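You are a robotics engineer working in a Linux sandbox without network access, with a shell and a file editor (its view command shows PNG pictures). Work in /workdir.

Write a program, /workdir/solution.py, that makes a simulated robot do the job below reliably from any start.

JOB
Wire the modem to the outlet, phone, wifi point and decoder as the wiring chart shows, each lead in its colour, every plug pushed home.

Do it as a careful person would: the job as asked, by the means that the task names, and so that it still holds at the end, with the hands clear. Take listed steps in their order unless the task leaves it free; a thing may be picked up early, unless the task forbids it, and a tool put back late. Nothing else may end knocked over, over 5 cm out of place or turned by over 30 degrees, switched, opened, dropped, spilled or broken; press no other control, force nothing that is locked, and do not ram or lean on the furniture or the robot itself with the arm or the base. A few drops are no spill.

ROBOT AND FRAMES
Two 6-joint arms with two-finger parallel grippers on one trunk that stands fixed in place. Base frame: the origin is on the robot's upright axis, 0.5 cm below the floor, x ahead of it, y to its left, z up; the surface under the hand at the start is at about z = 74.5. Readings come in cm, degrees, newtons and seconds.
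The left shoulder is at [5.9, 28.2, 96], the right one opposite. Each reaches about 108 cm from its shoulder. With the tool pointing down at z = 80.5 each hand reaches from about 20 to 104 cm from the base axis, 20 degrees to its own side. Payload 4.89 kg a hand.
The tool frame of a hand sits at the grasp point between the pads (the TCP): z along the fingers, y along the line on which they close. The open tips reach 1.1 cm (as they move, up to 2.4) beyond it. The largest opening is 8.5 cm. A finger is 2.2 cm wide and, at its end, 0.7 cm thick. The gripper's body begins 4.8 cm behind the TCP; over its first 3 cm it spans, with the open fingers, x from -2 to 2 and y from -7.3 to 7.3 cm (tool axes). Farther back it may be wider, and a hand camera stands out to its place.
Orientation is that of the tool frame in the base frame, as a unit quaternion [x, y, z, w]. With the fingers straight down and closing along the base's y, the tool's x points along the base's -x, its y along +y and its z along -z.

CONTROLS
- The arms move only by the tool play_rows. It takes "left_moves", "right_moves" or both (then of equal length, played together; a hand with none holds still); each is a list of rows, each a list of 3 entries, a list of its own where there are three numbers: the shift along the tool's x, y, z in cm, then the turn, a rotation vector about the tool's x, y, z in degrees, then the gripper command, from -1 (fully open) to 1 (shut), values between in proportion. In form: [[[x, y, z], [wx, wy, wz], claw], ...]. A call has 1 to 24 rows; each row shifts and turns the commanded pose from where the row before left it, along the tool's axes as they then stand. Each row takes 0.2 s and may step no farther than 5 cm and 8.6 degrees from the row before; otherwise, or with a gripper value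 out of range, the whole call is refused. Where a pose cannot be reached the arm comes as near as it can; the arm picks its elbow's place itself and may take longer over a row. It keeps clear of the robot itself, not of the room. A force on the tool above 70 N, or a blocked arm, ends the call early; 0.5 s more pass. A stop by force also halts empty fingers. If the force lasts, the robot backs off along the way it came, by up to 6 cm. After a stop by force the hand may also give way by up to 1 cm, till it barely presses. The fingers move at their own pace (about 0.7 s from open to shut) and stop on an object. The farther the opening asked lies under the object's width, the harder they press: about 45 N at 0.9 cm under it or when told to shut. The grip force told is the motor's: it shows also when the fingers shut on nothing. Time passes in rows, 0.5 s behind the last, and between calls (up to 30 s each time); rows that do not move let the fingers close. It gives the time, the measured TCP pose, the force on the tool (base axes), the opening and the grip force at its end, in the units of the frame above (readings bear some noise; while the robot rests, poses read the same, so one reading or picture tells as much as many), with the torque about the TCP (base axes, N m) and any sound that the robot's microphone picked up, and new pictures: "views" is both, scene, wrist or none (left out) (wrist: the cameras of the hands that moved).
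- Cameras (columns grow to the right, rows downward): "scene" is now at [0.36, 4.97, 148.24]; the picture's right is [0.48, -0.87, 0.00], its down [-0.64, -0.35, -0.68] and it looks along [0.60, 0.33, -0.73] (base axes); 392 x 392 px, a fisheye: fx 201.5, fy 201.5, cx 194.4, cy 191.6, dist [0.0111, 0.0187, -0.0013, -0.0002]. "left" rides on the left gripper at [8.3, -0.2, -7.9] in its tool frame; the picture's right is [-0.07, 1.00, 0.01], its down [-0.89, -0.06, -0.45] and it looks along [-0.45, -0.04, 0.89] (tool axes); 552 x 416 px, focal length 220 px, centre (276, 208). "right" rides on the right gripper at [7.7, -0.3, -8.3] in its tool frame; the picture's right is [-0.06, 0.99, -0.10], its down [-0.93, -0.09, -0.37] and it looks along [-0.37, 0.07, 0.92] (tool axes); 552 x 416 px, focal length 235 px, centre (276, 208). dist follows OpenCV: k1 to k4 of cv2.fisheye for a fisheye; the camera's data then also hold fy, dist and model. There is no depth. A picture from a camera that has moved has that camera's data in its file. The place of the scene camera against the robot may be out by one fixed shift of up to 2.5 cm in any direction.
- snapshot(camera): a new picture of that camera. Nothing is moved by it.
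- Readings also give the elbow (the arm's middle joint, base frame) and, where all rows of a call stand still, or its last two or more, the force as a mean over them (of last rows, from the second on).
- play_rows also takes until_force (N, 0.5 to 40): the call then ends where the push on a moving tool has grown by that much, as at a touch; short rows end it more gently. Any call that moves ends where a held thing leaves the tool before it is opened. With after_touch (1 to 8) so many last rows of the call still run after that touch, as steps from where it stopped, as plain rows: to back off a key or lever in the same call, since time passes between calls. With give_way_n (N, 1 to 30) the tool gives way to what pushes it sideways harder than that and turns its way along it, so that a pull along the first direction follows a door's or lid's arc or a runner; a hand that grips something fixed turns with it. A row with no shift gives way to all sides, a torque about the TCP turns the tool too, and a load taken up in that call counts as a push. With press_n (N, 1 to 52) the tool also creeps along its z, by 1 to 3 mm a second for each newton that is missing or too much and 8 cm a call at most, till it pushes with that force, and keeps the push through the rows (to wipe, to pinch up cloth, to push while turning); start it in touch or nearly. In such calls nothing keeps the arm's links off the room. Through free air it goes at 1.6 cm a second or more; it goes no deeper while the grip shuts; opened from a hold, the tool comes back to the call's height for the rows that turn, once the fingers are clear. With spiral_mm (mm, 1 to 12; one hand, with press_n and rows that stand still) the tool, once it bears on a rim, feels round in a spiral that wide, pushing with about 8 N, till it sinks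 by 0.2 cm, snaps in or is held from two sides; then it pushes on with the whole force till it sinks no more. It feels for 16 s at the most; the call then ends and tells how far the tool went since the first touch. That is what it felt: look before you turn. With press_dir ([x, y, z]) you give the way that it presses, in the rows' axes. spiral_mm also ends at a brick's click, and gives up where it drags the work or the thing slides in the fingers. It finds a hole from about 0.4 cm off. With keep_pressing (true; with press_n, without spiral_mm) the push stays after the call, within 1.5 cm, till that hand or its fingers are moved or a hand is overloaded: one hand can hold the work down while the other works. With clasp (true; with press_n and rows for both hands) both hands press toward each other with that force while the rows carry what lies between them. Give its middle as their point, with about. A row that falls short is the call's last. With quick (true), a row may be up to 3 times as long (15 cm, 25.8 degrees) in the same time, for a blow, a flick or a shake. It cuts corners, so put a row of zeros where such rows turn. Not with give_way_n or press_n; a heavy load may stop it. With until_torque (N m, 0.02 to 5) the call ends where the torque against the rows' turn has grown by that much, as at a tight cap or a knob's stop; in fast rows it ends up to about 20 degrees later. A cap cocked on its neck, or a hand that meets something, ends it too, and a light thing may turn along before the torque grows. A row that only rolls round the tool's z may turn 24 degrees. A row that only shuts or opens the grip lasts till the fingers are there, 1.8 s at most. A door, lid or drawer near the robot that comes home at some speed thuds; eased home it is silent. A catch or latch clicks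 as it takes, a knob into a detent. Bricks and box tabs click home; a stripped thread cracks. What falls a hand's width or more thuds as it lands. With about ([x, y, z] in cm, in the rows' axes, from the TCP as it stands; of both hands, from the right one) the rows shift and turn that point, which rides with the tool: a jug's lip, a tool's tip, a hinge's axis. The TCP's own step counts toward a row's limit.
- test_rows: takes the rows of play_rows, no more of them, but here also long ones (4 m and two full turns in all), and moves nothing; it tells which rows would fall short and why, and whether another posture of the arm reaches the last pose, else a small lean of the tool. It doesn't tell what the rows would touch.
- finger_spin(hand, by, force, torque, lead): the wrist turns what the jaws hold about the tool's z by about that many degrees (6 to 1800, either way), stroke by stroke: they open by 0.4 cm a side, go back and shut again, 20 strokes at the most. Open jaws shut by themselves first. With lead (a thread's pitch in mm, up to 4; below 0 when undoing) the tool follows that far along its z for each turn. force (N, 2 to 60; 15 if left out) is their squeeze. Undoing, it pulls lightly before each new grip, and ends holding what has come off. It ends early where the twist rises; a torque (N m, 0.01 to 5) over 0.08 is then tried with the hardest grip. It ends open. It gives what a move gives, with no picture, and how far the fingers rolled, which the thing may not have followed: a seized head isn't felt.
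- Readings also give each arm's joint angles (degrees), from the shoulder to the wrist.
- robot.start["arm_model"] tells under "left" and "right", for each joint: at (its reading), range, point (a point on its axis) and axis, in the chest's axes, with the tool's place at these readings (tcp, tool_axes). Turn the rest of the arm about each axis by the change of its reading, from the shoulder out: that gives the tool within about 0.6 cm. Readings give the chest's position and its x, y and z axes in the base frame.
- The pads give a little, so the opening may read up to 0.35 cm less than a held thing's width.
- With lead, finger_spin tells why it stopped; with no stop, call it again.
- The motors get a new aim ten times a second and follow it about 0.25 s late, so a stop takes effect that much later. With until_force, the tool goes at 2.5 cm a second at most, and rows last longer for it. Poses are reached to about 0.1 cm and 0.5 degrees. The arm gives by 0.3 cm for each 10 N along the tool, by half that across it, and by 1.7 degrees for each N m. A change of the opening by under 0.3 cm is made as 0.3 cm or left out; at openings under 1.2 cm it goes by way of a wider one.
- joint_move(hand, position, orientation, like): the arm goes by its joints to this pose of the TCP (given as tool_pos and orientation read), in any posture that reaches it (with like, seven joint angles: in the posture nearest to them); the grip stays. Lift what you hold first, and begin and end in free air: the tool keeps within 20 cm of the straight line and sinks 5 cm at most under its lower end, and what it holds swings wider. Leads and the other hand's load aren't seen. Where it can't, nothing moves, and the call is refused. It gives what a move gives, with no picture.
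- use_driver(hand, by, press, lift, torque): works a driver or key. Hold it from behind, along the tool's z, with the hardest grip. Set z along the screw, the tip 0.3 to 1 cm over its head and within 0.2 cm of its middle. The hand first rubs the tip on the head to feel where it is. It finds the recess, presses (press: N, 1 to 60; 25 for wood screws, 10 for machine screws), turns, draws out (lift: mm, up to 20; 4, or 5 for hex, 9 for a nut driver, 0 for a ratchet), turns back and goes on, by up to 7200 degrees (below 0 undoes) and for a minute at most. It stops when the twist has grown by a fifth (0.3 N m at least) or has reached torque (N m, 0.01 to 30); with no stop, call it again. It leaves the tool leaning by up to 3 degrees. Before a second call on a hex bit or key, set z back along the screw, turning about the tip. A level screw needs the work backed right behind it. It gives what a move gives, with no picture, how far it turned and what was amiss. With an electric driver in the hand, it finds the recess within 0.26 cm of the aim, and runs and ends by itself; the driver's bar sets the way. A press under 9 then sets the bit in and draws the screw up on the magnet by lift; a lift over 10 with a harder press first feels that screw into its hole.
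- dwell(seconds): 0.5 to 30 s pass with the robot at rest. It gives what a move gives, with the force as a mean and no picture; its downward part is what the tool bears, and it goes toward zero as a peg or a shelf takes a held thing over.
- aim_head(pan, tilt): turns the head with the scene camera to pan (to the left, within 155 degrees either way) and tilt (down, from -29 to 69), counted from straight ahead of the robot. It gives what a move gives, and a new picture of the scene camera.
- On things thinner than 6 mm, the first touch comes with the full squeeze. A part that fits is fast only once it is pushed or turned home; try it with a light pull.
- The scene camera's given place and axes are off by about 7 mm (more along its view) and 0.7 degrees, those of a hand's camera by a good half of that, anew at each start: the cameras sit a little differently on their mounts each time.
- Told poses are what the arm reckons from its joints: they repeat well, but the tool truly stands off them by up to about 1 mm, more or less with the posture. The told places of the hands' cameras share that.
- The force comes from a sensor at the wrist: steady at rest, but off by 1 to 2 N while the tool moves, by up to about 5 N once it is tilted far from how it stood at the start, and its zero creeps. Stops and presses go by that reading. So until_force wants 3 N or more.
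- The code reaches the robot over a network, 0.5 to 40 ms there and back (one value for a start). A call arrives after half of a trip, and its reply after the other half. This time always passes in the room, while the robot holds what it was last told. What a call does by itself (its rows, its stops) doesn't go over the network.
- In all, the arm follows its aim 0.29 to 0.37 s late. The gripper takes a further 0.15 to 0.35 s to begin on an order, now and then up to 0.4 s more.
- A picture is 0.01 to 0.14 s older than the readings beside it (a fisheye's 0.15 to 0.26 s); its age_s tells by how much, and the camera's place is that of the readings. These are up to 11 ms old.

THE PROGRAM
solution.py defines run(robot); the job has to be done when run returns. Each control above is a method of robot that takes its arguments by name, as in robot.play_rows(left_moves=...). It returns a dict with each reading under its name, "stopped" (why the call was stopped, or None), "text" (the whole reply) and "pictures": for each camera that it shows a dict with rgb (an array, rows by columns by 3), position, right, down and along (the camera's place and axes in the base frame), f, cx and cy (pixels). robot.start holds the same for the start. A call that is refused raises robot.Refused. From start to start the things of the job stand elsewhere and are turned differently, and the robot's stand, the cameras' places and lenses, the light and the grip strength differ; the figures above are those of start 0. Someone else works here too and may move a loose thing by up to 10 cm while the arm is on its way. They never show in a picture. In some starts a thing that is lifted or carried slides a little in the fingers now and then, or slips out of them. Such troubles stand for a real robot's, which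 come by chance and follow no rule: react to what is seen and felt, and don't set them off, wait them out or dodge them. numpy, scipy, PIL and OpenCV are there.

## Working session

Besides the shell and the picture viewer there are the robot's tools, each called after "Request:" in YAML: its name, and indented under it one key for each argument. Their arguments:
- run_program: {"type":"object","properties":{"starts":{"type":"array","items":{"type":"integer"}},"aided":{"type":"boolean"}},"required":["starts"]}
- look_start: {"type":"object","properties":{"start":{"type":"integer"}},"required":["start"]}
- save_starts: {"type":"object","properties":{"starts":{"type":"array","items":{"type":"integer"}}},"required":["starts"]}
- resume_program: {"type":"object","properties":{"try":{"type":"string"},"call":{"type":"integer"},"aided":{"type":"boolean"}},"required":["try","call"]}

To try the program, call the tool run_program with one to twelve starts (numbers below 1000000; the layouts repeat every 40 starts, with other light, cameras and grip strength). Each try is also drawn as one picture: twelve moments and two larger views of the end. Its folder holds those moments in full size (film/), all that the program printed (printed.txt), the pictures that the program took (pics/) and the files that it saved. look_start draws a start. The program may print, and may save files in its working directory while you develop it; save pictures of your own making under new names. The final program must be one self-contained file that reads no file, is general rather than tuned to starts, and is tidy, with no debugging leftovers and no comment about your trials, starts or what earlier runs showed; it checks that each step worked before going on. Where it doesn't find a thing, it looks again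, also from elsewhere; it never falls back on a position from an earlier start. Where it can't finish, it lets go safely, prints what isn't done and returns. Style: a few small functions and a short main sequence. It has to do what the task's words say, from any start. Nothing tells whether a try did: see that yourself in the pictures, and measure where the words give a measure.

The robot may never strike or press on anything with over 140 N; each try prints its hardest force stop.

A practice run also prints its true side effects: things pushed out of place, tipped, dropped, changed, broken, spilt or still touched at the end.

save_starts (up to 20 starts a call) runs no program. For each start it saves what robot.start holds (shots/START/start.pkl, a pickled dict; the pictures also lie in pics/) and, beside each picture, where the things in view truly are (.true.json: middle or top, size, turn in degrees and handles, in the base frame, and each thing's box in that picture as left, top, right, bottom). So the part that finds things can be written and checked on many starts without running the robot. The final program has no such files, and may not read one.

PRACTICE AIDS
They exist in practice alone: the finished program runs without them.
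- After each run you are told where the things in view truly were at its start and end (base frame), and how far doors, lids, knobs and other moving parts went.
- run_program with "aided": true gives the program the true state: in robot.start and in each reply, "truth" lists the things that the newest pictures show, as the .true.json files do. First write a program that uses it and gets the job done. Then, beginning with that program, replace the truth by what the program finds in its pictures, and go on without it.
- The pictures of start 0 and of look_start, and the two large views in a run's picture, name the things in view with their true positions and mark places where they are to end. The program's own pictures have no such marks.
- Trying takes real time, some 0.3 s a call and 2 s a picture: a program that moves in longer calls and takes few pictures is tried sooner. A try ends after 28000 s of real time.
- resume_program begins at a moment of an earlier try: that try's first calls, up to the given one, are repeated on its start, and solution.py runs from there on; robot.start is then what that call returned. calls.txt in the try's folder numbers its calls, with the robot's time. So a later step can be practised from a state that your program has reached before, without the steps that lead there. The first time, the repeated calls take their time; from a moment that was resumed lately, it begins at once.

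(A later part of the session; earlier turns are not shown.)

View /workdir/v/a.png

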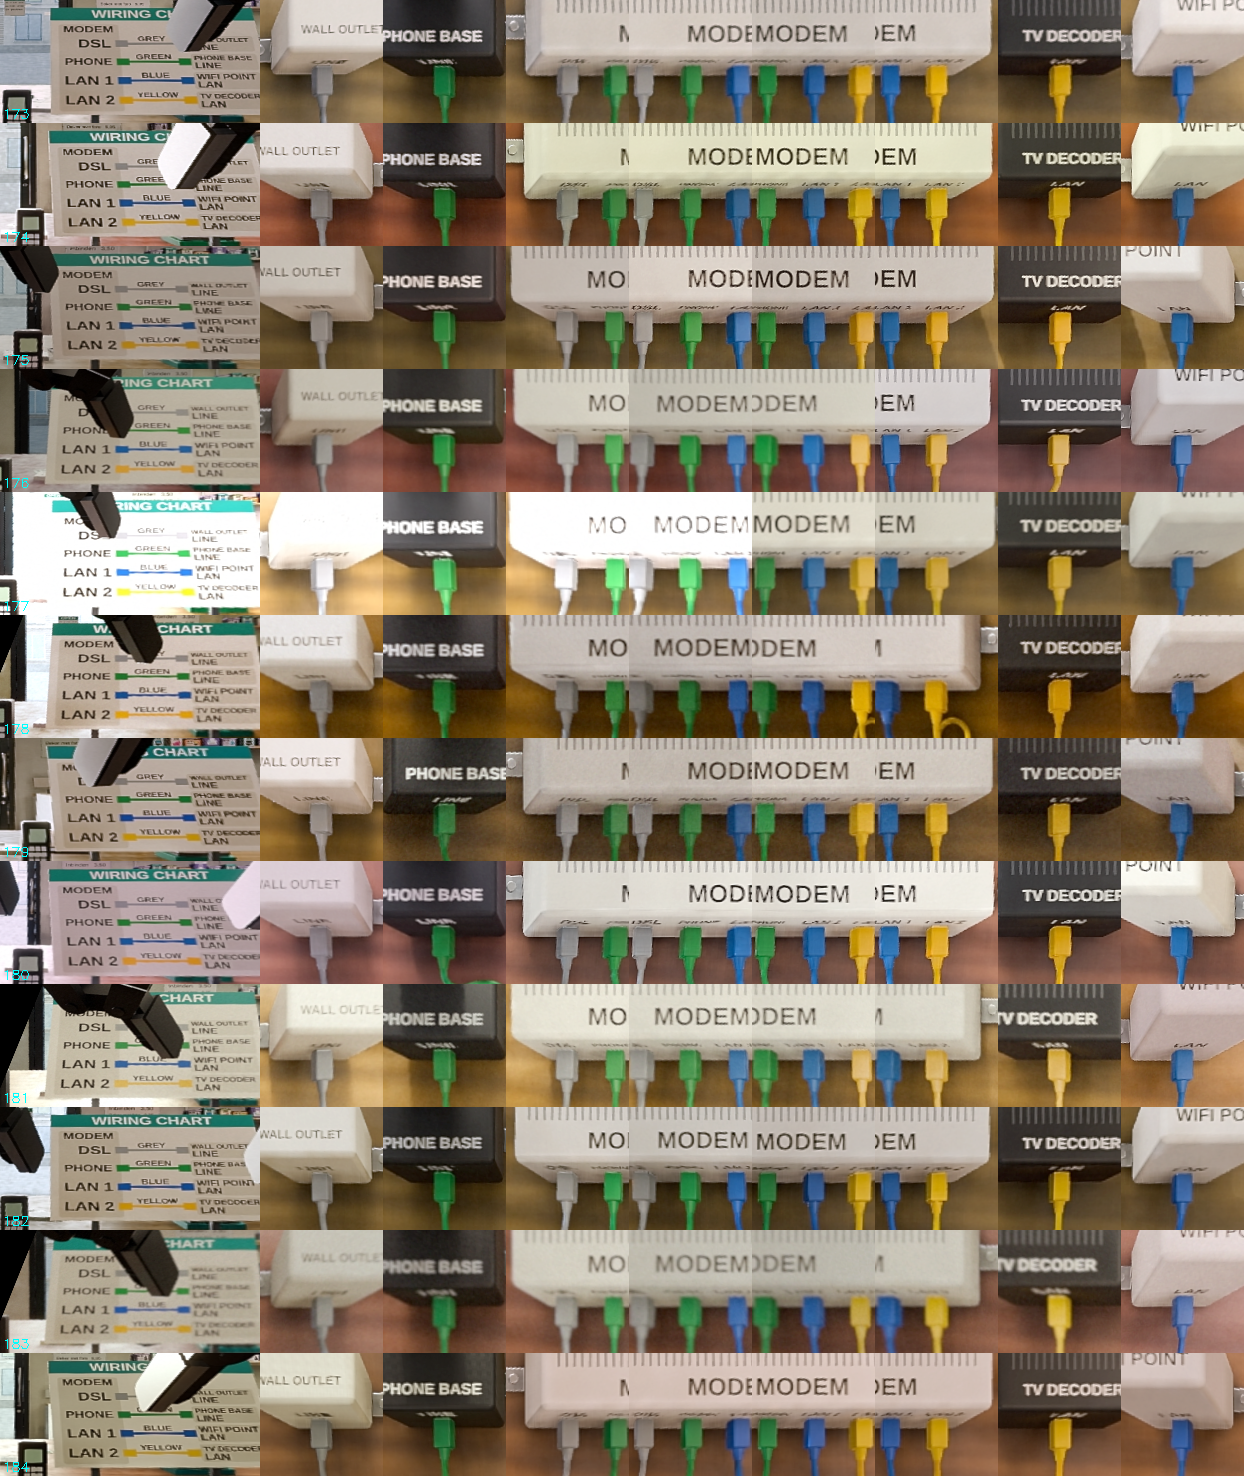

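```bash
cd /workdir && cmp solution.py runs/048_start184/solution.py && cmp solution.py dev/final_048.py && echo "tested file in place"; grep -cE 'truth|log\(|pickle|imwrite' solution.py; cat runs/048_*/printed.txt | sort | uniq -c
```

```text
tested file in place
0
     12 All eight plugs are home.
```

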